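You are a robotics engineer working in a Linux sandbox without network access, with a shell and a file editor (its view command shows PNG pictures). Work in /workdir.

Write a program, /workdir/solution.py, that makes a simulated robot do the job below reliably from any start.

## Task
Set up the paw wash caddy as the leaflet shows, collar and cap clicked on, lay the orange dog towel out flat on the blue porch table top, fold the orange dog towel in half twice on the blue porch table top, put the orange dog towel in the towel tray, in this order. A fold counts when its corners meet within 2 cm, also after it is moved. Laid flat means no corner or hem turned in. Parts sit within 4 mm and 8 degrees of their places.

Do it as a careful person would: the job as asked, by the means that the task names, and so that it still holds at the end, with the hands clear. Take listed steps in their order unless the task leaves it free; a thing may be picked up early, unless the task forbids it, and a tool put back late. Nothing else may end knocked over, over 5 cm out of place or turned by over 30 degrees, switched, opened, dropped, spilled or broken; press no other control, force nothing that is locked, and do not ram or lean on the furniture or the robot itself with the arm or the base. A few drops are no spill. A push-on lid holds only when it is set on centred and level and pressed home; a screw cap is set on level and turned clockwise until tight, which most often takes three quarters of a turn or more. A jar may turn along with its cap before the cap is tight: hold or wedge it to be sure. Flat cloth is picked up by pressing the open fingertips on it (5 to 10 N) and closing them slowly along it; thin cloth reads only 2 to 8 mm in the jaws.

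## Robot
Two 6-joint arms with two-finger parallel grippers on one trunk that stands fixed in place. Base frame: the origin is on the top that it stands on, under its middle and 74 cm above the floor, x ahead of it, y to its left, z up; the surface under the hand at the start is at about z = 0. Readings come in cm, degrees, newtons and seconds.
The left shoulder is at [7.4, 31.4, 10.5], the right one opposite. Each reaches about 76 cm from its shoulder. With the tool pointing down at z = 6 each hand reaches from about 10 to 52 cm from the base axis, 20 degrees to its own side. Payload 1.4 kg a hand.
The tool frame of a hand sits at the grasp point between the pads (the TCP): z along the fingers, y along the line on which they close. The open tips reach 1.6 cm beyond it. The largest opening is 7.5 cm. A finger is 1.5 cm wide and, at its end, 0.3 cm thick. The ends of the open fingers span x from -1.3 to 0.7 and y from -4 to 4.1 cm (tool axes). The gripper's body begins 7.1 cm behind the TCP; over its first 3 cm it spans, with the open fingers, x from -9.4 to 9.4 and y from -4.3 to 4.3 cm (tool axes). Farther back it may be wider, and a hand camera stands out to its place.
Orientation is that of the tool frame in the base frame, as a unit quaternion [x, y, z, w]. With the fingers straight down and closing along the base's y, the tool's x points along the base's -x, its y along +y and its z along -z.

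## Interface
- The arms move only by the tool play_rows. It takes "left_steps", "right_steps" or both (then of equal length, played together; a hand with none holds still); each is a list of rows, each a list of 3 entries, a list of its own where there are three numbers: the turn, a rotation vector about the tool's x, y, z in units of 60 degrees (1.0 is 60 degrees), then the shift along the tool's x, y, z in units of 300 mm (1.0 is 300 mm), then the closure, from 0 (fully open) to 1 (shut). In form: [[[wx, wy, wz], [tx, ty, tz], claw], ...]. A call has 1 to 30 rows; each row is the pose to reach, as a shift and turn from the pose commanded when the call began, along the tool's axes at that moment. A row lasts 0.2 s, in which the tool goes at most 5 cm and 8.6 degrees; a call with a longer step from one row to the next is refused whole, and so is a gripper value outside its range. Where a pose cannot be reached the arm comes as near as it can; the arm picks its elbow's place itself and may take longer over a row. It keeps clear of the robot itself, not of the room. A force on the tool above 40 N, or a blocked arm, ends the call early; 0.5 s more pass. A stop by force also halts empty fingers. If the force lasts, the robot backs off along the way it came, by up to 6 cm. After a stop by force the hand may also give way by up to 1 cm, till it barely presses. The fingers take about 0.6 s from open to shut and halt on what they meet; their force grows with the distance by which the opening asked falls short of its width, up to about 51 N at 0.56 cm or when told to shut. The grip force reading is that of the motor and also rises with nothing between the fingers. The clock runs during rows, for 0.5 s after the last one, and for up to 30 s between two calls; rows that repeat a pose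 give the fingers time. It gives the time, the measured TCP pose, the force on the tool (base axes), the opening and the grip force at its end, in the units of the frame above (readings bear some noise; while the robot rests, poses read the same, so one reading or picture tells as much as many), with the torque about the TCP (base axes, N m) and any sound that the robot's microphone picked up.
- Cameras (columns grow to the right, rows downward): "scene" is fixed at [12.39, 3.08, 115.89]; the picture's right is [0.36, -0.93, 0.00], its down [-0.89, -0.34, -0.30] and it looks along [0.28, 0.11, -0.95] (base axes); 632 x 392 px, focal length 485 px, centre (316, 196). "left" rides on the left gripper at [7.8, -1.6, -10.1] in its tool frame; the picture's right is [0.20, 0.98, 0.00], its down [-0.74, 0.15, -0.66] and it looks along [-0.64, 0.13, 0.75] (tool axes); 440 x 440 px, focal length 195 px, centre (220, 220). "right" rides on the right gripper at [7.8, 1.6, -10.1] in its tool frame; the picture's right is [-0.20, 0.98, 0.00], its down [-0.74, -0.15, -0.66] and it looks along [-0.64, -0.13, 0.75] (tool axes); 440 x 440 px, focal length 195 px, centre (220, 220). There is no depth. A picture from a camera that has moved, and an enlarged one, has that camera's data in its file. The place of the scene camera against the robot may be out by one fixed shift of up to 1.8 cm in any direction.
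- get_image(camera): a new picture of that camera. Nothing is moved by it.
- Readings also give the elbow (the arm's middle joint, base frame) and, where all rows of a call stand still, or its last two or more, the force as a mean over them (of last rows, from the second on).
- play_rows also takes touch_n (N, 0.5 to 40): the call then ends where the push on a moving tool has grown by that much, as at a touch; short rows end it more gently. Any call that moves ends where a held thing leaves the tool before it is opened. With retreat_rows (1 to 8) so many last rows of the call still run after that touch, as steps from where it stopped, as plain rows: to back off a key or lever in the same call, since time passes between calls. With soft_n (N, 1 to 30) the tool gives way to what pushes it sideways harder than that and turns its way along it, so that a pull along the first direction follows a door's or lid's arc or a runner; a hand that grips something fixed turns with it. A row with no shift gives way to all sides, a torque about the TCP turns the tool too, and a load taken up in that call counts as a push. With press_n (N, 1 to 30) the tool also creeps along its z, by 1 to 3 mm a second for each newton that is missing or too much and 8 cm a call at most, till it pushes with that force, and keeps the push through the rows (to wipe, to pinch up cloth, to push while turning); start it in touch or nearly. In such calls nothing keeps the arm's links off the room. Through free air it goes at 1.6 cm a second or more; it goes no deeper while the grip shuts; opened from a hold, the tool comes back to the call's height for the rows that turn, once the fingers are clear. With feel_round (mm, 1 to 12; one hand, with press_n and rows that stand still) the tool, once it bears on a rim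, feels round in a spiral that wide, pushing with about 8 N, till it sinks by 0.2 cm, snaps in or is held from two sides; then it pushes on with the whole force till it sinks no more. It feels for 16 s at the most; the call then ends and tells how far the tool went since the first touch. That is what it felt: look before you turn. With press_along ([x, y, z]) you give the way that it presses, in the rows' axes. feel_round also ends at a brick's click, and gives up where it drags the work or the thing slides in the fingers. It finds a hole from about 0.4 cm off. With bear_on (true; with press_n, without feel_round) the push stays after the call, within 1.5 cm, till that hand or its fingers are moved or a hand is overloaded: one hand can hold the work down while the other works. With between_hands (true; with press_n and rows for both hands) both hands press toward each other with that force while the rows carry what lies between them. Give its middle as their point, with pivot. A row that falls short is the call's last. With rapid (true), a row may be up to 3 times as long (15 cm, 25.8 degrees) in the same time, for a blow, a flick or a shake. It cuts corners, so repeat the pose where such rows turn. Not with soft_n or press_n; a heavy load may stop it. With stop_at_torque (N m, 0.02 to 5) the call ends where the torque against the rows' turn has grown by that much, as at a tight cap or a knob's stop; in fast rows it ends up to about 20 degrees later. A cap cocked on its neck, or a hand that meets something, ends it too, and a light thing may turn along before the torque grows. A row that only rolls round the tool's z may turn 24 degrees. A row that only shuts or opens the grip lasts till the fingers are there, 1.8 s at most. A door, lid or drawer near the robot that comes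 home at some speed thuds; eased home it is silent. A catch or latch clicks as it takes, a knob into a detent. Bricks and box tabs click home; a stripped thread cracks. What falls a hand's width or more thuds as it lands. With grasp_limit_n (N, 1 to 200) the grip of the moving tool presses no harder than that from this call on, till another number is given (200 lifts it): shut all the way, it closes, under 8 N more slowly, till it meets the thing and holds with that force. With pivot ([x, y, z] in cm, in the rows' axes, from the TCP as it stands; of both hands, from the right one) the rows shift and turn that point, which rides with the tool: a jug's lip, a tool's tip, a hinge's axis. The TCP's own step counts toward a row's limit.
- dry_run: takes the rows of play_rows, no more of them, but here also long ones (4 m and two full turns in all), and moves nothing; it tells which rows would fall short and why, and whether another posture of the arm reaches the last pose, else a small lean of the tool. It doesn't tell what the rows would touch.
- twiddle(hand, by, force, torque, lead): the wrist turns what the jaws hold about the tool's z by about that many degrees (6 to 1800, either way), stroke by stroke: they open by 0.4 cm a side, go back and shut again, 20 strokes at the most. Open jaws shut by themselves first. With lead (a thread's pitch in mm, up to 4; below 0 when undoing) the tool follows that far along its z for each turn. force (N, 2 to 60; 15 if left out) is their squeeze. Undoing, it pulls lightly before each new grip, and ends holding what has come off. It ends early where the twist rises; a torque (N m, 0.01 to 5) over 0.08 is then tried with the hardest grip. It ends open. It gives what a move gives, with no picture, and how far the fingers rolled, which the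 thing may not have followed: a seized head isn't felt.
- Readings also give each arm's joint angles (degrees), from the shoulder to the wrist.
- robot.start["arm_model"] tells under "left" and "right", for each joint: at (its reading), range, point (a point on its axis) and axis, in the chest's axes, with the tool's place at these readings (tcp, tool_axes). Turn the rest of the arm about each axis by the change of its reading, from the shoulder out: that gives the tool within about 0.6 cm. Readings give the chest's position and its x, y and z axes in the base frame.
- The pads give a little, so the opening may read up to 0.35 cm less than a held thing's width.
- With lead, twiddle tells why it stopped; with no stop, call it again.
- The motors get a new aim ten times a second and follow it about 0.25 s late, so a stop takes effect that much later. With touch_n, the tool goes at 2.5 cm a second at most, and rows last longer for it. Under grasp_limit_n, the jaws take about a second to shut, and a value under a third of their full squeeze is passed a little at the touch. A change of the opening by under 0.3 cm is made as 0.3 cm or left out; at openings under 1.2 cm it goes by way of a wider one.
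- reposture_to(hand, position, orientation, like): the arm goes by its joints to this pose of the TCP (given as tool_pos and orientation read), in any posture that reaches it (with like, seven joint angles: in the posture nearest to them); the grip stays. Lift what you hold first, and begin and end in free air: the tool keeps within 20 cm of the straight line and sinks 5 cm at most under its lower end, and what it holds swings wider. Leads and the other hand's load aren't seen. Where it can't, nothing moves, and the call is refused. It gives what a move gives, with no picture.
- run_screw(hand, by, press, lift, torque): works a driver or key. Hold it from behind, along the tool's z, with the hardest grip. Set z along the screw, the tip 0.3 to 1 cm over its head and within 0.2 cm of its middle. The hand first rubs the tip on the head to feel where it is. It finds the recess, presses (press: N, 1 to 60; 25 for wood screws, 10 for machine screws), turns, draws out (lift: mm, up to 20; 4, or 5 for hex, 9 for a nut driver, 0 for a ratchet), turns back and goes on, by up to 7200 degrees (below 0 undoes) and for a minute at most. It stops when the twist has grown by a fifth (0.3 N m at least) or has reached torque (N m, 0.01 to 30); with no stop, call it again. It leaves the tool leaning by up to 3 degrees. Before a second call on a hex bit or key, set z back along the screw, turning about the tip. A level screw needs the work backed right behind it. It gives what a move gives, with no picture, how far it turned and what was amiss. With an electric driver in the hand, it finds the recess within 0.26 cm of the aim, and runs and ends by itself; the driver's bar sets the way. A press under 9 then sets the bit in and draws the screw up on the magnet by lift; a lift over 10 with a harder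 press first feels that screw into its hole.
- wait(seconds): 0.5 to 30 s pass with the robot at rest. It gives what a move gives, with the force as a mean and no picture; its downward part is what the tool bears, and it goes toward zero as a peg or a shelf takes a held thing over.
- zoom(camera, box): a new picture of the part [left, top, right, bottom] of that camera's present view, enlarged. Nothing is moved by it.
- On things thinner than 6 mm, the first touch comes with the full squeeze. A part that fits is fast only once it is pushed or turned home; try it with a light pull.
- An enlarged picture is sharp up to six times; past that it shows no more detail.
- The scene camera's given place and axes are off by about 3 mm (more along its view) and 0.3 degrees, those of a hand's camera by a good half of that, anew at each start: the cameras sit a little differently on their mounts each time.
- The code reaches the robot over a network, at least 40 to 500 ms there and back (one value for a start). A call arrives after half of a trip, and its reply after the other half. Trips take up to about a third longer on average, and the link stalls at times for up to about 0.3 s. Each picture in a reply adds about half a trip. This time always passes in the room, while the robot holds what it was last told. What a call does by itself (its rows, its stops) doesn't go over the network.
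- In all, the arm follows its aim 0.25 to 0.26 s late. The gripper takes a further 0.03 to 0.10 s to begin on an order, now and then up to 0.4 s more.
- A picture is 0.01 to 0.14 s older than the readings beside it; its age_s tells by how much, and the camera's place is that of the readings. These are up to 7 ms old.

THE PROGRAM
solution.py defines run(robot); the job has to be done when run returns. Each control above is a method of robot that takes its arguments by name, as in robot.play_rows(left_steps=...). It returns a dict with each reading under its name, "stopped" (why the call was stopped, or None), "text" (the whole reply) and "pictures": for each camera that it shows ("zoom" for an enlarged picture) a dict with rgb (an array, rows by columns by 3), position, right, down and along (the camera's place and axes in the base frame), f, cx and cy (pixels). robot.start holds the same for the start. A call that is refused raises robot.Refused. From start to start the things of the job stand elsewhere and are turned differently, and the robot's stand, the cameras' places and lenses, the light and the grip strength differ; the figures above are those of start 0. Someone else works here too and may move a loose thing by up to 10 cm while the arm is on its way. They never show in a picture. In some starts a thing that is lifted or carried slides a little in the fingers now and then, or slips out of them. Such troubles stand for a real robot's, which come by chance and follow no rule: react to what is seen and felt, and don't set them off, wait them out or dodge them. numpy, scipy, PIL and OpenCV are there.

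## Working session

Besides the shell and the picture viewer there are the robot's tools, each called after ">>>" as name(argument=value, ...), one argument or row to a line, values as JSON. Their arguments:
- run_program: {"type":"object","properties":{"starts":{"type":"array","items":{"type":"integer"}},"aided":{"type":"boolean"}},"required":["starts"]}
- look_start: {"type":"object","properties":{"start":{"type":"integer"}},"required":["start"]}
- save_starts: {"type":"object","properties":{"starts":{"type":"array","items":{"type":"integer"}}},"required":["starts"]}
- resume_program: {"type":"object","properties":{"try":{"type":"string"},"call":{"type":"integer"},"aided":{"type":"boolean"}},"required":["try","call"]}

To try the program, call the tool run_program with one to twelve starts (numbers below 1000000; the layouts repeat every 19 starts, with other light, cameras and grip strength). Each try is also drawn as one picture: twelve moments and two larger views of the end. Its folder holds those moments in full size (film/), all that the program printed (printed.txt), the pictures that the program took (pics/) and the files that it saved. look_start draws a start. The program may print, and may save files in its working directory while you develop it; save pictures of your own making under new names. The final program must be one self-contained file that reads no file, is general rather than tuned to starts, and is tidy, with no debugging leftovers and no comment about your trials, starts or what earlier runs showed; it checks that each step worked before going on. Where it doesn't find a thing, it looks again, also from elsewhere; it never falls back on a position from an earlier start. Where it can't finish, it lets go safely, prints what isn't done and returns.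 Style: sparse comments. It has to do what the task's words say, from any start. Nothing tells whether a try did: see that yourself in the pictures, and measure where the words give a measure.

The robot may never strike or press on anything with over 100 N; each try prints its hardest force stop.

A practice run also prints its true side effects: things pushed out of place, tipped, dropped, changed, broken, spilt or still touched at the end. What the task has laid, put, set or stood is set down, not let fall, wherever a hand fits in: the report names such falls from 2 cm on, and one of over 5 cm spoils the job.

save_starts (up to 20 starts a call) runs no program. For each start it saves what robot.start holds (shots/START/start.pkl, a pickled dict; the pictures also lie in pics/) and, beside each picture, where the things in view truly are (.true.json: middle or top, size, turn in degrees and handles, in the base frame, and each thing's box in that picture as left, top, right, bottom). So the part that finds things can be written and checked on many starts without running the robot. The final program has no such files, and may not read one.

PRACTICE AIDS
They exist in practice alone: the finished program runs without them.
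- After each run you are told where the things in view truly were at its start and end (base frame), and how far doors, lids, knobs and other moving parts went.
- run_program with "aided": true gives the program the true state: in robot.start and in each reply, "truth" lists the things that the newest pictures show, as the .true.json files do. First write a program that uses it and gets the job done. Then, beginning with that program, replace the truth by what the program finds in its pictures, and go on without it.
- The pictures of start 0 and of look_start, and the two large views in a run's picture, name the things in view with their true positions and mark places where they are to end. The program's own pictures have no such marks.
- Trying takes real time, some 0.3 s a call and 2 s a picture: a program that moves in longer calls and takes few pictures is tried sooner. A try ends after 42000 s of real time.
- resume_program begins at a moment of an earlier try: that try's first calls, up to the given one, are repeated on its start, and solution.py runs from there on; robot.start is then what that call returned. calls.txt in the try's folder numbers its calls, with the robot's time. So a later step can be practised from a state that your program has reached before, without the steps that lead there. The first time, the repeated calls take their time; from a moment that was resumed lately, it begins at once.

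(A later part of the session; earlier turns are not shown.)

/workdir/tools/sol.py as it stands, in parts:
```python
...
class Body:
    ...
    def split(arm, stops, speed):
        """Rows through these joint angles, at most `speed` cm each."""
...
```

```bash
cd /workdir && for r in runs/136_start*; do echo == $r $(grep -c PARAMS $r/log.txt) $(grep -m1 "find tray" $r/log.txt | cut -d']' -f1); grep -E "flat\?" $r/log.txt | cut -c1-200; done; cat src/q_spread.py
```

```text
== runs/136_start115 1 [295 t=474 r=673
[648 t=1365 r=3872] flat? [[26.9, 17.4], [54.3, 17.2], [53.7, -23.5], [26.6, -24.5]] [-0.22  0.09 -0.66  0.55] 0.3 1.02 1.014
== runs/136_start124 0
== runs/136_start125 2 [315 t=418 r=622
[399 t=593 r=1403] flat? [[23.1, 18.4], [50.3, 19.3], [50.2, -22.6], [23.4, -21.6]] [-0.5  -0.11 -1.43  0.5 ] 0.19 0.6 1.0
[474 t=701 r=1825] flat? [[24.7, 20.8], [39.1, 23.0], [42.1, 2.2], [27.6, 0.6]] [-12.77 -12.76 -20.98 -20.43] 0.41 0.37 0.268
[489 t=741 r=1947] flat? [[24.1, 20.9], [38.3, 24.9], [43.5, 4.4], [29.2, 1.9]] [-12.82 -12.58 -21.78 -20.3 ] 0.46 0.36 0.265
[516 t=822 r=2282] flat? [[42.2, 14.4], [53.6, 5.5], [34.5, -17.3], [22.7, -10.3]] [-13.56 -12.75 -11.68  -9.97] 0.46 2.77 0.376
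[528 t=855 r=2400] flat? [[41.4, 14.1], [52.9, 5.7], [32.6, -18.2], [21.0, -10.5]] [-13.36 -13.02  -9.96  -9.44] 0.4 3.13 0.385
[540 t=880 r=2508] flat? [[40.9, 13.9], [53.0, 5.1], [32.5, -19.3], [21.5, -10.8]] [-13.36 -12.4   -9.98  -9.57] 0.77 3.15 0.388
[552 t=905 r=2616] flat? [[41.5, 13.1], [53.0, 4.6], [32.7, -20.6], [22.0, -11.9]] [-13.52 -13.01  -9.69  -9.1 ] 0.42 2.32 0.388
[588 t=988 r=2910] flat? [[42.1, 12.6], [52.9, 3.9], [31.3, -22.4], [20.8, -13.3]] [-13.38 -13.38  -7.82  -7.33] 0.36 2.57 0.406
[679 t=1203 r=3779] flat? [[18.0, 18.7], [45.5, 22.4], [48.3, -19.6], [21.0, -18.7]] [ 0.09  0.43 -3.85  0.66] 0.31 3.34 0.962
[691 t=1235 r=3853] flat? [[19.5, 20.8], [45.9, 20.9], [48.9, -19.9], [22.4, -19.8]] [-0.85 -0.73 -0.75 -0.5 ] 0.24 0.5 0.97
[706 t=1272 r=4008] flat? [[22.6, 18.2], [49.0, 20.2], [50.3, -21.6], [23.4, -21.3]] [-0.81 -0.42 -1.89  0.42] 0.18 0.79 0.987
[721 t=1316 r=4184] flat? [[25.7, 19.1], [52.4, 18.8], [52.8, -22.3], [26.7, -22.4]] [-1.23 -0.59 -0.29  0.05] 0.24 0.54 0.997
== runs/136_start126 2 [278 t=333 r=480
[371 t=563 r=1307] flat? [[18.1, 8.9], [37.1, 14.6], [44.7, -12.3], [24.3, -16.0]] [ -7.55  -6.56 -15.72 -13.43] 1.42 2.4 0.481
[455 t=816 r=2293] flat? [[29.9, 20.0], [53.6, 20.1], [56.5, -19.9], [34.0, -22.2]] [-4.69 -3.63 -1.36  0.91] 0.54 1.12 0.864
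[485 t=904 r=2651] flat? [[26.2, 18.8], [53.6, 19.7], [55.1, -20.7], [27.9, -22.8]] [-0.03  0.1  -1.02  0.28] 0.33 0.94 1.007
[562 t=1035 r=3043] flat? [[22.3, 21.8], [37.1, 22.4], [36.8, 1.1], [21.6, 1.5]] [-12.46 -12.09 -21.07 -20.1 ] 0.73 0.67 0.274
[634 t=1246 r=3831] flat? [[25.9, 19.3], [53.6, 19.0], [53.0, -22.2], [26.4, -22.5]] [-0.73  0.38 -0.25  0.41] 0.68 0.81 1.009
[711 t=1373 r=4184] flat? [[22.4, 23.7], [37.1, 23.2], [35.8, 2.5], [21.3, 3.1]] [-12.78 -12.58 -20.79 -20.65] 0.51 0.77 0.262
== runs/136_start127 0 [280 t=348 r=506
== runs/136_start128 1 [330 t=429 r=680
[410 t=596 r=1427] flat? [[26.3, 19.8], [53.6, 18.3], [53.4, -21.8], [26.4, -21.9]] [-0.28  0.   -1.34  0.33] 0.49 1.21 0.992
[485 t=700 r=1824] flat? [[22.5, 21.7], [37.2, 21.3], [36.2, 0.5], [21.1, 1.5]] [-12.51 -12.12 -21.22 -20.59] 1.31 1.03 0.264
[651 t=1137 r=3742] flat? [[29.2, 20.7], [52.4, 19.2], [53.3, -21.9], [26.2, -21.0]] [-4.09 -0.23 -0.29  0.44] 0.44 0.25 0.986
[666 t=1172 r=3903] flat? [[22.9, 18.6], [49.9, 21.6], [51.1, -20.4], [24.3, -21.0]] [-0.48 -0.13 -1.72  0.55] 0.23 0.62 0.996
[681 t=1216 r=4061] flat? [[29.3, 19.6], [52.9, 17.4], [52.8, -22.9], [26.3, -21.9]] [-3.61 -0.76 -1.07  0.21] 0.22 0.36 0.974
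[696 t=1256 r=4224] flat? [[28.2, 21.2], [55.9, 18.3], [52.4, -21.6], [26.0, -20.3]] [-0.88  0.51 -1.37  0.12] 2.13 1.57 0.987
== runs/136_start129 0
== runs/136_start130 0 [382 t=509 r=824
[641 t=1157 r=3590] flat? [[30.0, 20.4], [55.6, 18.3], [55.0, -21.2], [28.2, -20.8]] [-1.6  -0.49 -1.94 -0.09] 1.85 1.35 0.979
[656 t=1193 r=3726] flat? [[24.5, 18.6], [47.4, 18.8], [47.3, -23.2], [23.9, -21.5]] [-4.45 -3.8  -1.37  0.56] 0.81 0.63 0.863
[671 t=1230 r=3908] flat? [[24.3, 18.2], [48.4, 17.4], [47.7, -23.1], [24.9, -20.4]] [-4.33 -3.19 -2.77 -0.84] 0.67 0.86 0.856
[686 t=1271 r=4077] flat? [[31.0, 19.9], [54.5, 18.9], [51.4, -21.4], [31.0, -21.7]] [-6.85 -3.76 -1.05  0.16] 1.03 1.12 0.819
[701 t=1307 r=4236] flat? [[24.8, 18.3], [48.5, 18.2], [49.2, -22.6], [24.9, -21.7]] [-3.56 -2.97 -1.39 -0.55] 0.44 0.28 0.918
== runs/136_start131 1 [284 t=364 r=519
[427 t=748 r=1746] flat? [[22.2, 18.8], [49.0, 19.5], [49.4, -21.6], [21.7, -20.9]] [-0.53  0.36 -1.73 -0.24] 2.8 2.01 0.983
[443 t=792 r=1849] flat? [[21.8, 19.4], [48.5, 19.4], [49.2, -22.0], [20.9, -22.3]] [-0.6   1.04 -0.06  0.3 ] 2.87 2.13 1.002
[481 t=905 r=2236] flat? [[22.3, 18.3], [49.2, 19.5], [49.3, -22.4], [22.3, -20.8]] [-0.35 -0.19 -2.29  0.51] 0.19 0.79 0.985
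[500 t=966 r=2460] flat? [[26.5, 19.5], [53.0, 19.0], [53.4, -22.2], [26.9, -22.1]] [-0.85 -0.73 -0.19  0.19] 0.17 1.9 0.998
[519 t=1024 r=2679] flat? [[25.7, 19.3], [52.6, 19.8], [53.3, -21.7], [27.1, -22.2]] [-1.01 -0.4   0.13  0.18] 0.25 2.16 0.997
[538 t=1080 r=2858] flat? [[22.1, 18.1], [48.9, 19.4], [48.7, -22.6], [21.9, -21.4]] [-0.43 -0.38 -1.88  0.64] 0.26 0.53 0.994
[557 t=1136 r=3048] flat? [[22.2, 18.9], [48.9, 19.3], [48.5, -22.7], [21.7, -20.6]] [-0.58 -0.38 -1.94  0.59] 0.19 0.52 0.989
[576 t=1192 r=3224] flat? [[26.9, 19.4], [53.7, 19.1], [53.2, -22.4], [26.9, -22.1]] [-1.03 -0.56  0.08  0.15] 0.2 1.68 0.998
[592 t=1238 r=3310] flat? [[26.9, 19.2], [54.0, 18.9], [53.4, -22.7], [27.2, -22.4]] [-1.08 -0.14  0.15  0.25] 0.29 1.53 1.009
[608 t=1279 r=3390] flat? [[25.6, 16.7], [52.8, 18.7], [54.1, -22.8], [27.2, -24.6]] [-0.27  0.01 -0.05  0.09] 0.25 2.27 1.01
[627 t=1342 r=3566] flat? [[20.9, 19.4], [48.0, 21.3], [48.5, -20.6], [22.2, -20.6]] [-0.99 -0.18 -1.37  0.48] 0.17 0.27 1.004
[706 t=1483 r=3967] flat? [[21.1, 21.7], [34.9, 24.3], [36.6, 3.0], [22.6, 2.2]] [-13.27 -13.26 -21.78 -20.01] 0.36 0.39 0.26
== runs/136_start200 2 [282 t=348 r=537
[379 t=551 r=1330] flat? [[24.6, 18.7], [51.7, 18.2], [49.7, -23.4], [24.9, -22.3]] [-2.48 -0.21 -0.42  0.18] 0.31 0.5 1.0
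[404 t=612 r=1519] flat? [[25.8, 19.1], [53.3, 18.7], [53.4, -22.5], [27.2, -22.7]] [-1.08  0.28 -0.23  0.36] 0.51 0.79 0.999
[529 t=848 r=2423] flat? [[26.1, 19.1], [53.2, 18.5], [53.9, -21.7], [26.7, -22.5]] [-0.17 -0.1  -1.2   0.22] 0.54 1.19 0.993
[642 t=1030 r=3112] flat? [[30.9, -27.3], [52.0, -24.7], [53.5, -41.3], [31.3, -41.8]] [-12.85 -10.66 -20.23 -19.2 ] 1.07 1.19 0.318
== runs/136_start211 0 [296 t=387 r=573
== runs/136_start213 0 [275 t=356 r=552
[670 t=1186 r=3880] flat? [[23.5, 18.7], [43.6, 20.0], [44.0, -21.4], [24.9, -20.9]] [-8.19 -7.1  -1.75  0.  ] 0.54 1.12 0.726
ALONG, ACROSS = vec(1, 0, 0), vec(0, 1, 0)
HANG = 30.0
THICK = 0.58
TILT = -1.5


class Spreader(Draper):
    """Lays the towel out flat: again and again it is lifted by two corners, pulled taut and laid down."""

    def choose_place(self):
        """The middle of the flat towel's near hem: by the table's edge, between the caddy and the tray."""
        self.park(self.arms, TOWEL_AREA)
        X = grid((8, 34), (-10, 24), 0.25).reshape(137, -1, 3)
        eye = self.overlook(self.left, X[::8, 40])
        e = self.evidence(eye)
        uv = e.view.project(X)
        t = sample(tints(e.view.rgb), uv) - self.tables[eye.side if eye else 'scene']
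        votes = sample(e.free, uv) * np.sign(t[..., 1] - t[..., 0] + 0.2)
        self.edge = X[0, np.argmin(np.cumsum(votes.sum(0))), 0]
        between = (self.outline('caddy')[:, 1].min() + self.outline('tray')[:, 1].max()) / 2
        self.home = vec(np.clip(self.edge + 2.5, 20.5, 26), between, 0)
        dbg('edge', self.edge, self.home)  #DBG
        self.posts['towel'] = (37, 0, 32, 5.5)

    def lay_route(self, outward, margin, half):
        """Where the middle between the hands passes: first where the towel is pulled taut, then down to the top."""
        if outward:
            start = vec(max(24, self.home[0] + 1.5), self.home[1], 0)
            return [start + x * ALONG + z * UP for x, z in ((8, HANG - 1), (0, 27), (1, 21), (12, 11), (22, 3), (27.5, 0.9))]
        start = self.home + 31 * ALONG
        end = self.home + margin * ALONG + max(0.0, half + 4 - LONG / 2) * ACROSS
        return [start + t * (end - start) + z * UP for t, z in ((0, HANG), (0.03, 22), (0.45, 11), (0.8, 3), (1, 0.9))]

    def apart(self, poses):
        """The least distance between the two arms with the hands at these poses."""
        postures = {arm: arm.ik(T, margin=0) for arm, T in poses.items()}
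        (a, r), (b, s) = (join(self.hand(arm, q, SPAN), arm.links(q)) for arm, q in postures.items())
        return (np.linalg.norm(a[:, None] - b, axis=2) - r[:, None] - s).min()

    def can_lay(self, arm, R, outward):
        """Tells if the hand, turned by R, gets along the route and keeps clear of things at its end."""
        route = [c + arm.out * 18.5 * ACROSS for c in self.lay_route(outward, 3, 18.5)]
        if any(abs(wrap(heading(-R[:, 0]) - arm.bearing(p))) > 100 for p in route):
            return False
        try:
            path = [arm.ik(self.leaning(arm, p, R)) for p in route[:2] + route[-2:]]
        except Failed:
            return False
        return self.clear(arm, path, 2.0, ['towel']) > 0.3

    def hanging(self, stops, turns):
        """Poses for both hands. stops: (middle, half the distance of the hands, how far their line is still to turn)."""
        return {arm: [self.leaning(arm, c + arm.out * h * toward(90 - a), about(UP, -a) @ turns[arm]) for c, h, a in stops]
                for arm in self.arms}

    def lift_route(self, tips, outward):
        """The stops from these two points of the towel up to where it is pulled taut."""
        middle, line = tips.mean(0), tips[0] - tips[1]
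        half, swing = np.hypot(*line[:2]) / 2, 90 - heading(line)
        top = self.lay_route(outward, 0, half)[0]
        away = max(0.0, 27 - tips[:, 0].min()) * ALONG
        lifted = middle + away + (HANG - 6) * UP
        return ([(c, half, swing) for c in (middle + 4 * UP, middle + 0.7 * away + 14 * UP, lifted)]
                + [(lifted + t * (top - lifted), half, (1 - t) * swing) for t in (0.33, 0.67, 1)])

    def plan_lift(self, sheet, ends, whim):
        """Pinches at these two corners from which the towel can be laid, or None."""
        ends = sorted(ends, key=lambda p: -p[1])
        far, v = np.linalg.norm(ends[0] - ends[1]), unit(ends[0] - ends[1])
        outward = (sheet.middle - ends[0]) @ square_to(v) > 4 and far < LONG + 2
        grasps, turns = {}, {}
        for arm, tip in zip(self.arms, ends):
            options = []
            for off in sorted((0, 20, -20, 45, -45, 70, -70), key=lambda a: abs(a) + 100 * whim * self.dice.normal()):
                way = toward(heading(arm.out * v) + off)
                p = sheet.pinch_spot(tip, way, SPAN, self.edge + 2)
                for rating, R in [] if p is None else self.stances(arm, p + SPAN / 2 * way, way, TILT, 0)[:4]:
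                    level = hand_pose(p, heading(-R[:, 0]) + 90 - heading(v), 0)[:3, :3]
                    if self.can_lay(arm, level, outward):
                        options.append((rating - 0.012 * abs(off) - 0.3 * np.linalg.norm(p + SPAN / 2 * way - tip), (p, R, way), level))
                        break
                if options and max(o[0] for o in options) > 0.2 - 2 * whim:
                    break
            if not options or max(o[0] for o in options) < -2.5:
                return None
            _, grasps[arm], turns[arm] = max(options, key=lambda o: o[0])
        stops = self.lift_route(np.array([p for p, _, _ in grasps.values()]), outward)
        try:
            poses = self.hanging(stops + [(self.lay_route(outward, 5, 0)[-1], stops[0][1] + 1, 0)], turns)
        except Failed:
            return None
        if min(self.apart(dict(zip(poses, pair))) for pair in zip(*poses.values())) < 4.5:
            return None
        return grasps, turns, outward

    def hang_and_lay(self, grasps, turns, outward, margin):
        """Gives how thick the cloth was in each hand."""
        left, right = self.arms
        self.hover(grasps, SPAN, 2.5)
        self.pinch(grasps)
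        thickness = {arm: arm.opening for arm in self.arms}
        stops = self.lift_route(np.array([self.tip(left), self.tip(right)]), outward)
        top, half, swing = stops[-1][0], stops[0][1], stops[0][2]
        self.carry(self.hanging(stops, turns), 3.5)
        while half < 22:
            asked = half + 1.8
            self.carry(self.hanging([(top, asked, 0)], turns), 1.0)
            half = (self.tip(left) - self.tip(right))[1] / 2
            dbg('stretch', round(asked, 1), round(half, 1), left.force[1], right.force[1], left.opening, right.opening)  #DBG
            if half < asked - 0.8:
                break
        half = min(half - 0.5, 19) if outward else half - 0.5
        self.carry(self.hanging([(c, half, 0) for c in self.lay_route(outward, margin, half)[1:]], turns), 2.8)
        self.let_go({arm: about(UP, swing) @ grasps[arm][2] for arm in self.arms})
        return thickness

    def lies_ready(self, sheet):
        if not sheet.is_flat():
            return False
        near = sheet.corners()[[0, 3]] - self.home - np.outer([1, -1], LONG / 2 * ACROSS)
        return -2 < near[:, 0].min() and near[:, 0].max() < 10 and np.ptp(near[:, 0]) < 4 and np.abs(near[:, 1]).max() < 2.8

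    def fetch(self, sheet, whim):
        """Lifts the towel by one corner and draws it out where both hands reach it."""
        options = []
        spots = [tip + t * (sheet.middle - tip) for tip, _, _ in sheet.tips() for t in (0, 0.35)]
        for tip, arm, way in itertools.product(spots, self.arms, map(toward, range(0, 360, 45))):
            p = sheet.pinch_spot(tip, way, SPAN, self.edge + 2)
            for rating, R in [] if p is None else self.stances(arm, p + SPAN / 2 * way, way, TILT, 0)[:1]:
                if rating > -2.5:
                    options.append((rating + 0.05 * np.linalg.norm(p - sheet.middle) - 0.3 * np.linalg.norm(p - tip)
                                    + whim * self.dice.normal(), arm, (p, R, way)))
        if not options:
            raise Failed('the towel is out of reach')
        _, arm, grasp = max(options, key=lambda o: o[0])
        self.hover({arm: grasp}, SPAN, 2.5)
        self.pinch({arm: grasp})
        top = self.home + 26 * ALONG - 4 * arm.out * ACROSS + HANG * UP
        away = max(0.0, 27 - grasp[0][0]) * ALONG
        self.lead_through({arm: [grasp[0] + t * away + z * UP for t, z in ((0, 4), (0.7, 14), (1, HANG - 6))]}, {arm: grasp[1]}, 3.0)
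        self.lead_through({arm: [top]}, {arm: hand_pose(top, arm.bearing(top), 0)[:3, :3]}, 3.0)
        self.free_hands()

    def next_lift(self, sheet, shunned, whim):
        """Lifts the towel by the best two corners in reach. shunned: spots that did no good, each with its weight."""
        def blame(p):
            return sum(weight for spot, weight in shunned if np.linalg.norm(spot - p) < 5)

        pairs = [(rating + whim * self.dice.normal() - blame(p) - blame(q), sorted((p, q), key=lambda c: -c[1]))
                 for rating, p, q in sheet.pairs()]
        for rating, ends in sorted(pairs, key=lambda o: -o[0])[:10]:
            plan = self.plan_lift(sheet, ends, min(0.5, max(map(blame, ends))))
            dbg('pair', round(rating, 1), *ends, np.linalg.norm(ends[0] - ends[1]), plan and ('outward' if plan[2] else 'toward'))  #DBG
            if plan:
                owed = [blame(p) for p in ends]
                shunned += [(p, 0.3) for p in ends]
                thickness = self.hang_and_lay(*plan, 3 if rating > 6.5 else 5)
                shunned[:] = [(self.tip(arm) * [1, 1, 0] + arm.out * ACROSS, 0.7 * old + (0.9 if thickness[arm] > THICK else 0.25))
                              for arm, old in zip(self.arms, owed)]
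                return
        shunned.clear()
        self.fetch(sheet, whim)

    def spread(self):
        shunned = []
        for attempt in range(30):
            try:
                sheet = self.see_towel()
                if self.lies_ready(sheet):
                    return sheet
                dbg_keep(self, 'spread')  #DBG
                self.next_lift(sheet, shunned, np.clip(0.12 * (attempt - 4), 0, 0.8))
            except Failed as why:
                print('Spreading the towel goes on after this:', why)
                dbg('FAILED', why)  #DBG
        raise Failed('the towel does not lie flat')
```

```bash
cd /workdir && cat src/p_cloth.py src/g_towel.py
```

```text
SPAN = 4.0
TOWEL_AREA = grid((20, 56), (-26, 22), 6, 2.0)


def middle_of(grasp, z, opening):
    """The middle between the fingertips. grasp: (point, turn, way); one tip is over that point, the other lies that way."""
    p, R, way = grasp
    jaw = R[:, 1] * np.sign(R[:, 1] @ way) * opening
    return vec(p[0], p[1], max(z, -jaw[2])) + jaw / 2


class Draper(Fitter):
    """Moves that handle cloth."""
    dice = np.random.default_rng(0)

    def tip(self, arm):
        T = arm.pose()
        return T[:3, 3] - tip_pose(np.zeros(3), T[:3, :3])[:3, 3]

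    def stances(self, arm, p, across, tilt, slack=20):
        """Turns of the hand for a pinch at p whose jaws close along `across`, best first: (rating, R)."""
        out = []
        for off in range(-slack, slack + 1, 10):
            for yaw in heading(across) + off + vec(90, -90):
                for pitch in (0, 8, -8, 16, -16, 24, 32, 38) if abs(wrap(yaw - arm.bearing(p))) < 115 else ():
                    R = about(np.cross(UP, toward(heading(across) + off)), tilt) @ hand_pose(p, yaw, pitch)[:3, :3]
                    q = arm.ik(tip_pose(p * [1, 1, 0], R), margin=8)
                    high = None if q is None else arm.ik(tip_pose(vec(p[0], p[1], 4), R), q, margin=4)
                    if high is not None:
                        room = self.clear(arm, [q], 4.0, ['towel'])
                        out.append((min(room, 1.5) - 3 * max(0, 0.5 - room) - 0.02 * abs(off) - 0.008 * abs(pitch)
                                    - 0.002 * abs(q[5]), R))
        return sorted(out, key=lambda o: -o[0])

    @staticmethod
    def finger_pose(grasp, z, opening):
        return tip_pose(middle_of(grasp, z, opening), grasp[1])

    def hover(self, grasps, span, z):
        for arm, (p, R, way) in grasps.items():
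            self.travel(arm, arm.ik(self.leaning(arm, vec(p[0], p[1], 9) + way * span / 2, R)), 1 - span / OPEN)
        self.poise(grasps, span, z)

    def poise(self, grasps, span, z):
        self.lead_through({arm: [middle_of(grasp, z, span)] for arm, grasp in grasps.items()},
                          {arm: grasp[1] for arm, grasp in grasps.items()}, 2.0)

    def pin(self, grasps, span, force, top):
        """Presses one fingertip of each hand on the cloth. Gives the points pressed."""
        self.glide({arm: [self.finger_pose(grasp, top - 0.1, span)] for arm, grasp in grasps.items()}, 0.7)
        push = {arm: arm.strain(arm.q, self.tip(arm), -force * UP) for arm in grasps}
        self.play({arm: [arm.aim + t * push[arm] for t in (0.3, 0.6, 1)] for arm in grasps})
        if max(self.tip(arm)[2] for arm in grasps) > 2.1:
            self.play({arm: [arm.q + t * (arm.aim - arm.q) for t in (0.6, 0.3, 0)] for arm in grasps})
            raise Failed('something hard lies under the cloth')
        return {arm: self.tip(arm) - R[:, 1] * np.sign(R[:, 1] @ way) * span / 2 for arm, (_, R, way) in grasps.items()}

    def sweep(self, grasps, strokes, top, least):
        """Sweeps the free fingertips up to the pressing ones. strokes: rows of opening and of tilt added to the hand's."""
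        rows, done = {}, 1
        for arm, (p, R, way) in grasps.items():
            for share in (1, 0.85, 0.7, 0.5, 0):
                q = [arm.ik(self.finger_pose((p, about(square_to(way), share * tilt) @ R, way), top, max(width, 0.5)), arm.q, -3)
                     for width, tilt in strokes[arm]]
                if all(x is not None for x in q):
                    break
            else:
                raise Failed(f'the {arm.side} hand cannot reach the towel')
            dbg('share', share)  #DBG
            rows[arm] = [arm.aim + x - q[0] for x in q + 2 * q[-1:]]
        for lead_in in (0, 3, 3):
            todo = {arm: [*np.linspace(arm.aim, rows[arm][done], lead_in + 2)[1:-1], *rows[arm][done:]] for arm in grasps}
            widths = {arm: np.r_[[strokes[arm][done, 0]] * lead_in, strokes[arm][done:, 0]] for arm in grasps}
            if 'left the tool' not in (self.play(todo, {arm: 1 - widths[arm] / OPEN for arm in grasps})['stopped'] or ''):
                break
            done = max(1, min(np.sum(strokes[arm][:, 0] > arm.opening) for arm in grasps))
        dbg('shut', *[np.r_[self.tip(a) - grasps[a][0], a.opening, _STATE['reply'][a.side + '_gripper_force']] for a in grasps])  #DBG
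        self.play({arm: [arm.q + t * (arm.aim - arm.q) for t in (0.5, 0, 0)] for arm in grasps}, {arm: 1 for arm in grasps})
        dbg('grip', *[a.opening for a in grasps])  #DBG
        if min(arm.opening for arm in grasps) < least:
            self.let_go({arm: grasp[2] for arm, grasp in grasps.items()}, max(s[0, 0] for s in strokes.values()))
            raise Failed('the fingers missed the towel')

    def pinch(self, grasps):
        """Picks up a pleat of flat cloth."""
        pressed = self.pin(grasps, SPAN, 8.0, 0.3)
        dbg('pressed', *[np.r_[pressed[a] - grasps[a][0], a.force[2]] for a in grasps])  #DBG
        self.sweep(grasps, {arm: np.linspace((SPAN, 0), (0, 8), 9) for arm in grasps}, 0.3, 0.22)

    def snap(self, name, arms):  #DBG
        for arm in arms:  #DBG
            dbg_img(name + '_' + arm.side, self.look(arm, self.tip(arm), 4.5).rgb)  #DBG

    @staticmethod
    def has_cloth(arm):
        return arm.claw > 0.95 and arm.opening > 0.1

    def carry(self, routes, speed=2.5):
        """Moves the hands through their lists of poses, also on after a layer has slid out of a pinch."""
        first = next(iter(routes))
        holding = [arm for arm in routes if self.has_cloth(arm)]
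        for attempt in range(3):
            P = np.array([T[:3, 3] for T in [first.pose()] + routes[first]])
            stopped = self.glide(routes, speed)['stopped']
            if not all(self.has_cloth(arm) for arm in holding):
                raise Failed('the towel slipped out of the fingers')
            if not stopped:
                return
            if 'left the tool' not in stopped:
                break
            far = np.linalg.norm(P - first.pose()[:3, 3], axis=1)
            leg = np.argmin(far[:-1] + far[1:] - np.linalg.norm(np.diff(P, axis=0), axis=1))
            routes = {arm: poses[leg:] for arm, poses in routes.items()}
        raise Failed(f'a hand was stopped: {stopped}')

    def glide(self, routes, speed, openings=None):
        """Moves the hands together through their lists of poses. openings: of the jaws, row by row."""
        for arm in routes:
            if not arm.synced:
                self.sync(arm)
        paths, last = {arm: [] for arm in routes}, {arm: arm.q for arm in routes}
        for goals in zip(*routes.values()):
            legs = {arm: (arm.pose(last[arm]), T) for arm, T in zip(routes, goals)}
            n = int(max(max(far / speed, angle / 5) for far, angle in (gap(*leg) for leg in legs.values()))) + 1
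            for arm, leg in legs.items():
                for t in np.arange(1, n + 1) / n:
                    last[arm] = self.line(arm, [blend(*leg, t)], 99, last[arm])[-1]
                    paths[arm].append(last[arm])
        aims = {arm: [arm.aim] + self.lead(arm, path) for arm, path in paths.items()}
        rows = {arm: [] for arm in routes}
        for k in range(1, len(aims[arm])):
            n = int(max(max(far / 4.8, angle / 8) for far, angle in
                        (gap(arm.chain(q[k - 1])[0], arm.chain(q[k])[0]) for arm, q in aims.items()))) + 1
            for arm, q in aims.items():
                rows[arm] += [q[k - 1] + (q[k] - q[k - 1]) * t / n for t in range(1, n + 1)]
        if openings is None:
            return self.play(rows)
        return self.play({arm: r + r[-1:] * (len(openings) - len(r)) for arm, r in rows.items()},
                         {arm: 1 - openings / OPEN for arm in rows})

    def lead_through(self, routes, turns, speed=2.5):
        """routes: {arm: points for the tips}; turns: {arm: how the hand is turned, if it can be}."""
        self.carry({arm: [self.leaning(arm, p, turns[arm]) for p in points] for arm, points in routes.items()}, speed)

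    def let_go(self, ways, span=SPAN):
        """Opens each hand by moving only the finger that lies its way from the other, and lifts it."""
        aside = {arm: [self.leaning(arm, self.tip(arm) + way * span / 2, arm.pose()[:3, :3])] for arm, way in ways.items()}
        self.glide(aside, span / 7.9, span * vec(0, 0.3, 0.55, 0.8, 1))
        self.lead_through({arm: [self.tip(arm) + z * UP for z in (3, 9)] for arm in ways},
                          {arm: arm.pose()[:3, :3] for arm in ways}, 2.0)

    def withdraw(self, arm):
        """Opens a hand where it is and lifts it."""
        if not arm.synced:
            self.sync(arm)
        if arm.opening < SPAN - 1:
            self.grip(arm, SPAN)
        if self.tip(arm)[2] < 7:
            self.follow(arm, [self.upward(arm, arm.q, arm.pose()[2, 3] + z) for z in (3, 6, 9)], 2.0)

    def free_hands(self):
        """Lays down what the hands still hold, well within the table, and lifts them."""
        holding = [arm for arm in self.arms if self.has_cloth(arm)]
        for arm in self.arms:
            if arm not in holding:
                self.withdraw(arm)
                if holding:
                    self.park([arm], TOWEL_AREA)
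        if not holding:
            return
        x = self.home[0] + (22 if np.mean([self.tip(arm)[0] for arm in holding]) < self.home[0] + 15 else 7)
        paths = {}
        for arm in holding:
            if not arm.synced:
                self.sync(arm)
            goal = vec(x, arm.out * np.clip(arm.out * self.tip(arm)[1], 13 if holding[1:] else 9, 14), 0)
            R = hand_pose(goal, arm.bearing(goal), 15)[:3, :3]
            paths[arm] = self.split(arm, [arm.ik(self.leaning(arm, goal + z * UP, R)) for z in (8, 1.5)], 2.0)
        self.play(paths)
        for arm in holding:
            self.withdraw(arm)

    def cloth_view(self, arm=None, at=None, pad=0.0):
        """Evidence in which whatever may hide the towel counts as unknown."""
        e = self.evidence(arm, at, pad)
        for name in self.marks if arm is None else ():
            top = self.outline(name)
            cv2.fillConvexPoly(e.free, cv2.convexHull(e.view.project(np.vstack([top, top * [1, 1, 0]])).astype(np.int32)), 0)
        e.free = np.maximum(e.free, cv2.dilate(e.maps['red'], np.ones((3, 3))) > 0.9)
        e.free[[0, -1]], e.free[:, [0, -1]] = 0, 0
        for name in self.filled:
            e.explain(PARTS[name], self.places[name])
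        return e

    def see_towel(self, layers=1, area=TOWEL_AREA):
        """The towel's outline, from the scene camera and, where that can't see it, from the hands."""
        self.free_hands()
        self.park(self.arms, area)
        e = self.cloth_view(None, area, 3)
        sheet = Sheet((10, 66), (-56, 56)).add(e, layers)
        if not sheet.sure.all() or sheet.area < 100:
            sheet.add(self.cloth_view(), layers)
        for arm in self.arms:
            for looks in range(3):
                doubt = sheet.rim[~sheet.plain & (arm.out * sheet.rim[:, 1] > 0)]
                if looks == 2 or len(doubt) <= 10 and sheet.area >= 100:
                    break
                self.look_down_on(arm, doubt.mean(0) if sheet.area >= 100 else vec(34, (22 - 16 * looks) * arm.out, 0))
                sheet.add(self.cloth_view(arm), layers)
            if looks:
                self.park([arm], area)
        dbg_sheet(self, sheet, e)  #DBG
        if sheet.area < 100:
            raise Failed('the towel was not found')
        return sheet
LONG, SHORT, LAYER = 41.4, 27.3, 0.6


def square_to(v):
    """The level direction a quarter turn to the left of v."""
    return np.cross(UP, v)


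class Sheet:
    """The towel's outline from above, pieced together from views."""
    CELL = 0.15

    def __init__(self, xs, ys):
        self.X = np.stack(np.meshgrid(np.arange(*xs, self.CELL), np.arange(*ys, self.CELL), 0.0), -1)[:, :, 0]
        self.red = np.zeros(self.X.shape[:2], bool)
        self.steps, self.slope = np.zeros((2, *self.red.shape), np.float32)

    def add(self, e, layers=1):
        """Fills in the cells that this view is the first to show, or shows from more nearly above."""
        uv = np.array([e.view.project(self.X + z * UP) for z in (0.1, LAYER * layers - 0.1)])
        slope = unit(e.view.eye - self.X)[..., 2]
        new = (sample(e.free, uv).min(0) > 0.99) & ((self.X - e.view.eye) @ e.view.T[:3, 2] > 2) & (slope > 1.25 * self.slope)
        self.red[new] = (sample(e.maps['red'], uv).min(0) > 0.5)[new]
        shade = np.log(sample(np.float32(e.view.rgb), uv[1]) + 6).mean(2)
        self.steps[new] = ndimage.gaussian_gradient_magnitude(shade, 2)[new] / self.CELL
        self.slope[new] = slope[new]
        mask = cv2.morphologyEx(self.red.astype(np.uint8), cv2.MORPH_CLOSE, np.ones((5, 5)))
        mask &= cv2.dilate(cv2.erode(mask, np.ones((9, 9))), np.ones((19, 19)))
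        contours = cv2.findContours(mask, cv2.RETR_EXTERNAL, cv2.CHAIN_APPROX_NONE)[0]
        rim = max(contours, key=cv2.contourArea, default=np.zeros((1, 1, 2), np.int32))
        mask = cv2.drawContours(0 * mask, [rim], -1, 1, -1)
        self.area = mask.sum() * self.CELL ** 2
        self.middle = self.X[mask > 0].mean(0)
        self.depth = cv2.distanceTransform(mask, cv2.DIST_L2, 5) * self.CELL
        cells = rim[::-1, 0, 1], rim[::-1, 0, 0]
        self.rim = self.X[cells]
        self.sure, self.plain = (ndimage.binary_erosion(self.slope > least, iterations=3)[cells] for least in (0, STEEP))
        return self

    def at(self, cells, P):
        return sample(cells, (P - self.X[0, 0])[..., :2] / self.CELL)

    def depth_at(self, P):
        return self.at(self.depth, P)

    def roughness(self, tip):
        """How strongly the edges of other layers show near a corner."""
        P = tip + grid((-5, 5), (-5, 5), 0.25)
        return np.percentile(np.r_[0, self.at(self.steps, P)[self.depth_at(P) > 0.9]], 95)

    def along_rim(self, ahead):
        s = np.r_[0, np.cumsum(np.linalg.norm(self.rim - np.roll(self.rim, -1, 0), axis=1))]
        return np.stack([np.interp(s[:-1] + ahead, s[:-1], c, period=s[-1] + 1e-6) for c in self.rim.T], 1)

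    def tips(self):
        """The outline's outward corners: (point, angle, whether its sides are in plain view)."""
        a, b = (unit(self.along_rim(s) - self.rim) for s in (3.0, -3.0))
        angle = np.degrees(np.arctan2(np.cross(a, b)[:, 2], (a * b).sum(1))) % 360
        sharpest = angle == ndimage.minimum_filter1d(angle, 35, mode='wrap')
        plain = ndimage.minimum_filter1d(self.sure, 15, mode='wrap')
        found = []
        for k in np.flatnonzero(sharpest & (angle < 140)):
            if all(np.linalg.norm(self.rim[k] - p) > 2 for p, _, _ in found):
                found.append((self.rim[k], angle[k], plain[k]))
        return found

    def hem(self, start, way, near, far, slack):
        """Fits a straight piece of the outline near the line from `start` along `way`: a point and a direction."""
        P = self.rim[self.sure] - start
        s, off = P @ way, P @ square_to(way)
        tangent = unit(self.along_rim(0.6) - self.along_rim(-0.6))[self.sure]
        on = (s > near) & (s < far) & (np.abs(off) < slack) & (np.abs(tangent @ way) > 0.85)
        if on.sum() * self.CELL < 1.0:
            return None
        s, off = s[on], off[on]
        line = vec(np.median(off), 0)
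        for spread in (0.5, 0.25, 0.15):
            w = 1 / (1 + ((off - line[0] - line[1] * s) / spread) ** 2)
            A = np.c_[np.ones(len(s)), s]
            line = np.linalg.solve(A.T @ (A * w[:, None]) + np.diag([0, 8.0]), A.T @ (w * off))
        return start + line[0] * square_to(way), unit(way + line[1] * square_to(way))

    def corner(self, guess, a, b, slack=1.8, reach=6.0):
        """Where the two hems meet that run from about `guess` along a and b, or None."""
        for slack in (slack, 0.7):
            hems = [self.hem(guess, way, 0.6, reach, slack) for way in (a, b)]
            if hems[0] is None or hems[1] is None:
                return None
            (p, a), (q, b) = hems
            guess = p + a * np.cross(q - p, b)[2] / np.cross(a, b)[2]
        return guess

    def box(self):
        """The least rectangle round the outline: its corners (near left, far left, far right, near right)."""
        P = cv2.boxPoints(cv2.minAreaRect(self.rim[:, :2].astype(np.float32)))
        P = np.c_[P, np.zeros(4)][np.argsort(-np.arctan2(*(P - P.mean(0)).T[::-1]))]
        ahead = [unit(P[(k + 1) % 4] - P[k])[0] for k in range(4)]
        return np.roll(P, -np.argmax(ahead), 0)

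    def corners(self):
        """The box's corners, each set where its own two hems meet, or None if one of them is missing."""
        P = self.box()
        C = [self.corner(P[k], unit(P[k - 1] - P[k]), unit(P[k - 3] - P[k]), 2.5) for k in range(4)]
        return None if any(c is None for c in C) else np.array(C)

    def is_flat(self):
        """Tells if the outline is that of the whole towel, with no corner or hem turned in."""
        C = self.corners()
        if C is None:
            return False
        lengths = np.sort(np.linalg.norm(C - np.roll(C, 1, 0), axis=1)) - [SHORT, SHORT, LONG, LONG]
        blunt = np.linalg.norm(self.rim - C[:, None], axis=2).min(1).max()
        dent = np.max(np.min([(self.rim - C[k]) @ square_to(unit(C[k - 1] - C[k])) for k in range(4)], 0))
        dbg('flat?', C[:, :2].round(1).tolist(), lengths, round(blunt, 2), round(dent, 2), round(self.area / LONG / SHORT, 3))  #DBG
        return lengths.min() > -1.7 and lengths.max() < 2 and blunt < 0.8 and dent < 1.5 and self.area > 0.96 * LONG * SHORT

    def ledge(self):
        """How far within the outline the hems of upper layers lie."""
        return np.sort(np.r_[np.zeros(30), self.depth[self.steps > 0.35]])[-30]

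    def is_folded(self, long, short):
        """Tells if the outline is a rectangle of about this size, its long sides from left to right."""
        C = self.corners()
        if C is None:
            return False
        more = np.linalg.norm(C - np.roll(C, 1, 0), axis=1) - [long, short, long, short]
        dbg('folded?', C[:, :2].round(1).tolist(), more, round(self.area / long / short, 3), 'ledge', round(self.ledge(), 1))  #DBG
        return more.min() > -2.5 and (more < [2.2, 1.6, 2.2, 1.6]).all() and self.area > 0.88 * long * short

    def pairs(self):
        """Pairs of corners to lift the towel by, rated: far apart is good, the ends of a long hem are best."""
        tips = [(p, np.interp(angle, [20, 40, 70, 80, 102, 112, 135], [0.4, 0.7, 0.8, 1, 1, 0.6, 0.1]) * (1 if plain else 0.6)
                 * np.interp(self.roughness(p), [0.2, 0.6], [1, 0.7])) for p, angle, plain in self.tips()]
        edges = np.float32((self.depth < 1.5) | ndimage.maximum_filter(self.steps > 0.35, 17))
        out = []
        for (p, a), (q, b) in itertools.combinations(tips, 2):
            far = np.linalg.norm(p - q)
            edge = self.at(edges, p + np.linspace(0.1, 0.9, 20)[:, None] * (q - p)).mean()
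            hem = np.interp(far - LONG, [-10, -1.2, 0.8, 3], [0, 1, 1, 0]) * a * b * np.interp(edge, [0.5, 0.95], [0.15, 1])
            if far > 14:
                out.append((far / 10 + (a + b) / 2 + 3 * hem, p, q))
        return out

    def pinch_spot(self, tip, way, span, edge):
        """The point nearest to a corner for one fingertip such that the other, `span` along `way`, is on cloth too."""
        P = tip + grid((-8, 8), (-8, 8), 0.25)
        P = P[(self.depth_at(P + span * way) > 0.9) & (self.depth_at(P) > 1.5) & (self.depth_at(P + span / 2 * way) > 1.3)
              & (P[:, 0] + min(0, span * way[0]) > edge)]
        return P[np.linalg.norm(P + span / 2 * way - tip, axis=1).argmin()] if len(P) else None
```

```bash
cd /workdir && cat tools/g.sh; grep -n "def dbg_sheet" -A22 src/dbg.py; ls runs/136_start127 | grep -E "sheet" | wc -l; python3 tools/mont.py v/a.png 6 0.55 runs/136_start127/*sheet*.jpg; grep -E "pair|FAILED|grip |stretch" runs/136_start127/log.txt | awk -F']' '$1 ~ /\[(2[89][0-9]|[3-9][0-9][0-9])/' | cut -c1-140 | grep -v stretch | head -120
```

```text
#!/bin/bash
# g.sh N log-regex pic-regex cols scale
cd /workdir; F=""
for r in $(ls runs | tail -$1); do echo "== $r"; grep -E "TOWEL|A-B|Error|Failed|$2" runs/$r/log.txt | grep -v PARAMS | sed -E 's/^\[([0-9]+) [^]]*\] */\1 /' | awk '/TOWEL/{h=$1" "$3" top "$NF; next} /A-B/{$1=""; print h $0; next} {print}' | cut -c1-150; F="$F $(ls runs/$r/d*.jpg | grep -E "$3")"; done
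python3 tools/mont.py v/a.png ${4:-6} ${5:-0.6} $F
103:def dbg_sheet(w, s, e):
104-    X = s.X[::2, ::2][int(26/.3):int(90/.3), int(3/.3):int(50/.3)]
105-    im = np.ascontiguousarray(sample(e.view.rgb, e.view.project(X + 0.3 * UP)))
106-    px = lambda p: tuple(((p - X[0, 0])[:2] / .3).round().astype(int).tolist())
107-    for p, k in zip(s.rim[::3], s.sure[::3]):
108-        if not k:
109-            cv2.circle(im, px(p), 1, (0, 0, 255), -1)
110-    for p, a, pl in s.tips():
111-        cv2.circle(im, px(p), 3, (0, 255, 0), 1)
112-    dbg_img('sheet', im.transpose(1, 0, 2)[::-1, ::-1])
113-    t = truth('dog towel')
114-    if t:
115-        dbg('towel', np.array(t['own_corners']).tolist(), 'open', t['lies_open'], 'top', t['top_z'])
116-
117-
118-def dbg_auto(robot, cls):
119-    import glob
120-    best = []
121-    for f in glob.glob('/workdir/runs/*/ck_*.pkl'):
122-        n = f[:-4].split('_')[-1]
123-        try:
124-            times = dict(l.split()[:2] for l in open(os.path.dirname(f) + '/calls.txt') if l[0].isdigit())
125-            best.append((round(abs(float(times[n]) - robot.start['time']), 1), -os.path.getmtime(f), f))
21
[309 t=392 r=562] pair 3.8 [44.05  6.4   0.  ] [ 35.5 -23.    0. ] 30.618009406229923 toward
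[316 t=410 r=643] grip 0.6 0.36
[328 t=436 r=821] pair 4.4 [46.9  7.3  0. ] [ 26.05 -20.3    0.  ] 34.590208152018796 outward
[335 t=453 r=889] grip 0.39 0.39
[345 t=477 r=1040] pair 5.1 [26.95 17.8   0.  ] [ 50.2 -22.1   0. ] 46.17978453825843 toward
[352 t=494 r=1111] grip 0.42 0.42
[362 t=518 r=1255] pair 4.8 [25.9  26.65  0.  ] [ 25.75 -20.75   0.  ] 47.40023734117749 toward
[369 t=533 r=1312] grip 0.42 0.42
[378 t=555 r=1433] pair 4.7 [28.15 27.85  0.  ] [ 25.6 -20.3   0. ] 48.21747608492128 toward
[385 t=571 r=1500] grip 0.42 0.42
[394 t=593 r=1639] pair 4.7 [47.95 10.75  0.  ] [ 26.8 -22.7   0. ] 39.575560640374775 outward
[401 t=609 r=1703] grip 0.45 0.69
[410 t=632 r=1825] pair 5.7 [53.2 17.5  0. ] [ 52.15 -21.5    0.  ] 39.01413205493583 outward
[417 t=650 r=1882] grip 0.42 0.42
[426 t=674 r=1985] pair 4.8 [53.5 17.2  0. ] [ 48.55 -21.8    0.  ] 39.31287956891445 outward
[433 t=692 r=2052] grip 0.42 0.45
[442 t=715 r=2175] pair 5.2 [53.5 17.2  0. ] [ 50.5 -21.8   0. ] 39.11521443121552 outward
[449 t=732 r=2238] grip 0.27 0.45
[458 t=755 r=2381] pair 4.8 [53.5 16.9  0. ] [ 50.2 -22.1   0. ] 39.139366371978625 outward
[465 t=772 r=2444] grip 0.0 0.39
[467 t=775 r=2463] FAILED the fingers missed the towel
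[470 t=782 r=2472] pair 4.8 [54.1  16.15  0.  ] [ 50.65 -22.55   0.  ] 38.85347474808363 outward
[477 t=801 r=2544] grip 0.24 0.42
[486 t=824 r=2662] pair 7.3 [52.45 16.9   0.  ] [ 50.8 -23.    0. ] 39.93410196811705 outward
[493 t=841 r=2728] grip 0.39 0.42
[501 t=863 r=2832] pair 4.1 [54.1  17.05  0.  ] [ 50.05 -21.95   0.  ] 39.20972455909338 outward
[508 t=881 r=2884] grip 0.42 0.51
[516 t=902 r=3009] pair 5.5 [26.05 16.9   0.  ] [ 54.25 -15.5    0.  ] 42.953463189828874 toward
[523 t=920 r=3072] grip 0.48 0.45
[533 t=944 r=3238] pair 5.0 [47.8  10.15  0.  ] [ 23.2 -21.2   0. ] 39.84949811478163 outward
[540 t=960 r=3305] grip 0.36 0.75
[549 t=983 r=3417] pair 4.9 [51.55 17.2   0.  ] [ 49.15 -22.25   0.  ] 39.52293637876582 outward
[556 t=1000 r=3475] grip 0.45 0.48
[564 t=1022 r=3581] pair 6.0 [54.4 17.2  0. ] [ 48.7  -22.55   0.  ] 40.1565997066481 outward
[571 t=1039 r=3644] grip 0.45 0.42
[580 t=1062 r=3757] pair 4.9 [31.9 18.7  0. ] [ 49.75 -22.55   0.  ] 44.946468159355625 toward
[587 t=1079 r=3809] grip 0.0 0.39
[589 t=1083 r=3826] FAILED the fingers missed the towel
[592 t=1089 r=3834] pair 7.0 [53.65 17.35  0.  ] [ 50.35 -23.3    0.  ] 40.7837283729672 outward
[599 t=1107 r=3897] grip 0.42 0.42
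[608 t=1130 r=4021] pair 5.3 [52.  18.7  0. ] [ 53.35 -22.25   0.  ] 40.97224670432375 outward
[615 t=1148 r=4095] grip 0.6 0.39
[624 t=1171 r=4227] pair 4.0 [33.55 19.75  0.  ] [ 48.85 -23.15   0.  ] 45.54667935206657 toward
[631 t=1188 r=4283] grip 0.42 0.45
```

View /workdir/v/a.png

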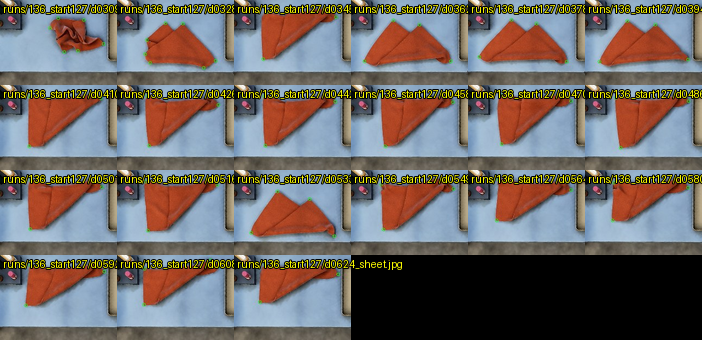

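```bash
cd /workdir && cat > tools/sheets.py <<'E'
"""sheets.py RUN [first last scale cols]: spread sheets with true corners (1-4) and the chosen pair"""
import sys,re,glob,ast,numpy as np,cv2
run=glob.glob('/workdir/runs/'+sys.argv[1])[0]
a,b=(int(x) for x in sys.argv[2:4]) if len(sys.argv)>3 else (0,99)
sc=float(sys.argv[4]) if len(sys.argv)>4 else 1.3; cols=int(sys.argv[5]) if len(sys.argv)>5 else 5
T={};P={};G={};last=None
for l in open(run+'/log.txt'):
    m=re.match(r'\[(\d+) .*?\] towel (\[\[.*\]\]) open (\S+)',l)
    if m: last=int(m[1]); T[last]=(np.array(ast.literal_eval(m[2])),m[3])
    m=re.match(r'\[(\d+) .*?\] pair (\S+) \[(.*?)\] \[(.*?)\] \S+ (\w+)',l)
    if m and m[5]!='None': P[last]=(m[2],np.array(m[3].split(),float),np.array(m[4].split(),float),m[5])
    m=re.match(r'\[(\d+) .*?\] grip (\S+) (\S+)$',l)
    if m and last: G.setdefault(last,m[2]+' '+m[3])
ims=[]
for f in sorted(glob.glob(run+'/d*_sheet.jpg'))[a:b]:
    n=int(f[-14:-10]); im=cv2.resize(cv2.imread(f),None,fx=sc,fy=sc,interpolation=cv2.INTER_CUBIC); h,w=im.shape[:2]
    px=lambda p:(int(w-(p[1]+30.2)/.3*sc),int(h-(p[0]-13)/.3*sc))
    if n in P:
        for p in P[n][1:3]: cv2.circle(im,px(p),8,(255,255,0),2)
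        cv2.putText(im,P[n][0]+' '+P[n][3][:3]+' '+G.get(n,''),(3,h-5),0,0.45,(255,255,255),1)
    if n in T:
        for k,c in enumerate(T[n][0]):
            cv2.circle(im,px(c),2,(0,255,255),-1); cv2.putText(im,'abcd'[k]+('^' if c[2]>0.65 else ''),px(c),0,0.5,(0,255,255),1)
    cv2.putText(im,str(n),(3,12),0,0.45,(255,255,255),1); ims.append(im)
while len(ims)%cols: ims.append(0*ims[0])
cv2.imwrite('/workdir/v/a.png',np.vstack([np.hstack(ims[k:k+cols]) for k in range(0,len(ims),cols)]))
E
python3 tools/sheets.py 136_start127 0 20 1.3 5
```

```text
(no output)
```

View /workdir/v/a.png

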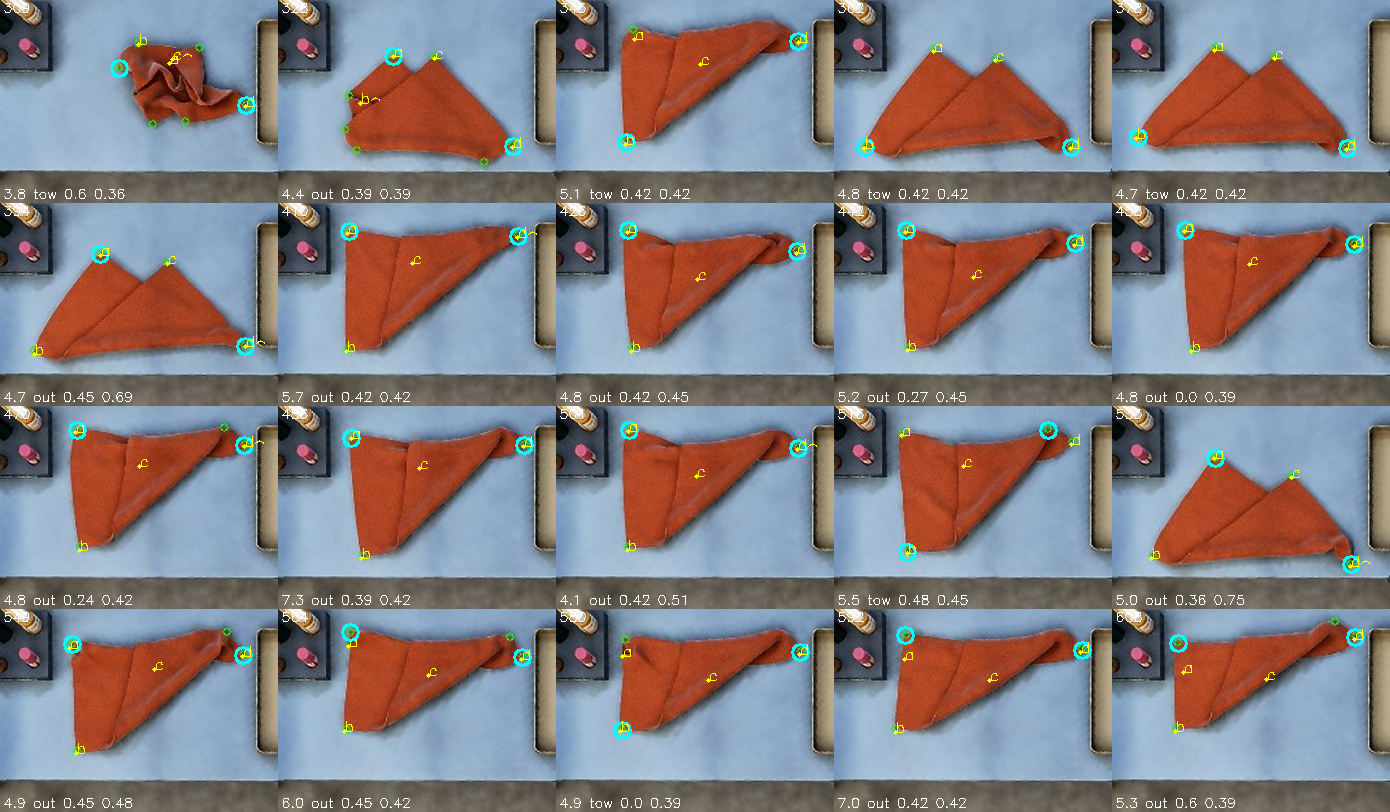

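```bash
cd /workdir && python3 tools/sheets.py 136_start211 0 24 1.1 6; cp v/a.png v/b.png; python3 tools/sheets.py 136_start213 0 24 1.1 6; cp v/a.png v/c.png;  python3 tools/sheets.py 136_start130 0 24 1.1 6
```

```text
(no output)
```

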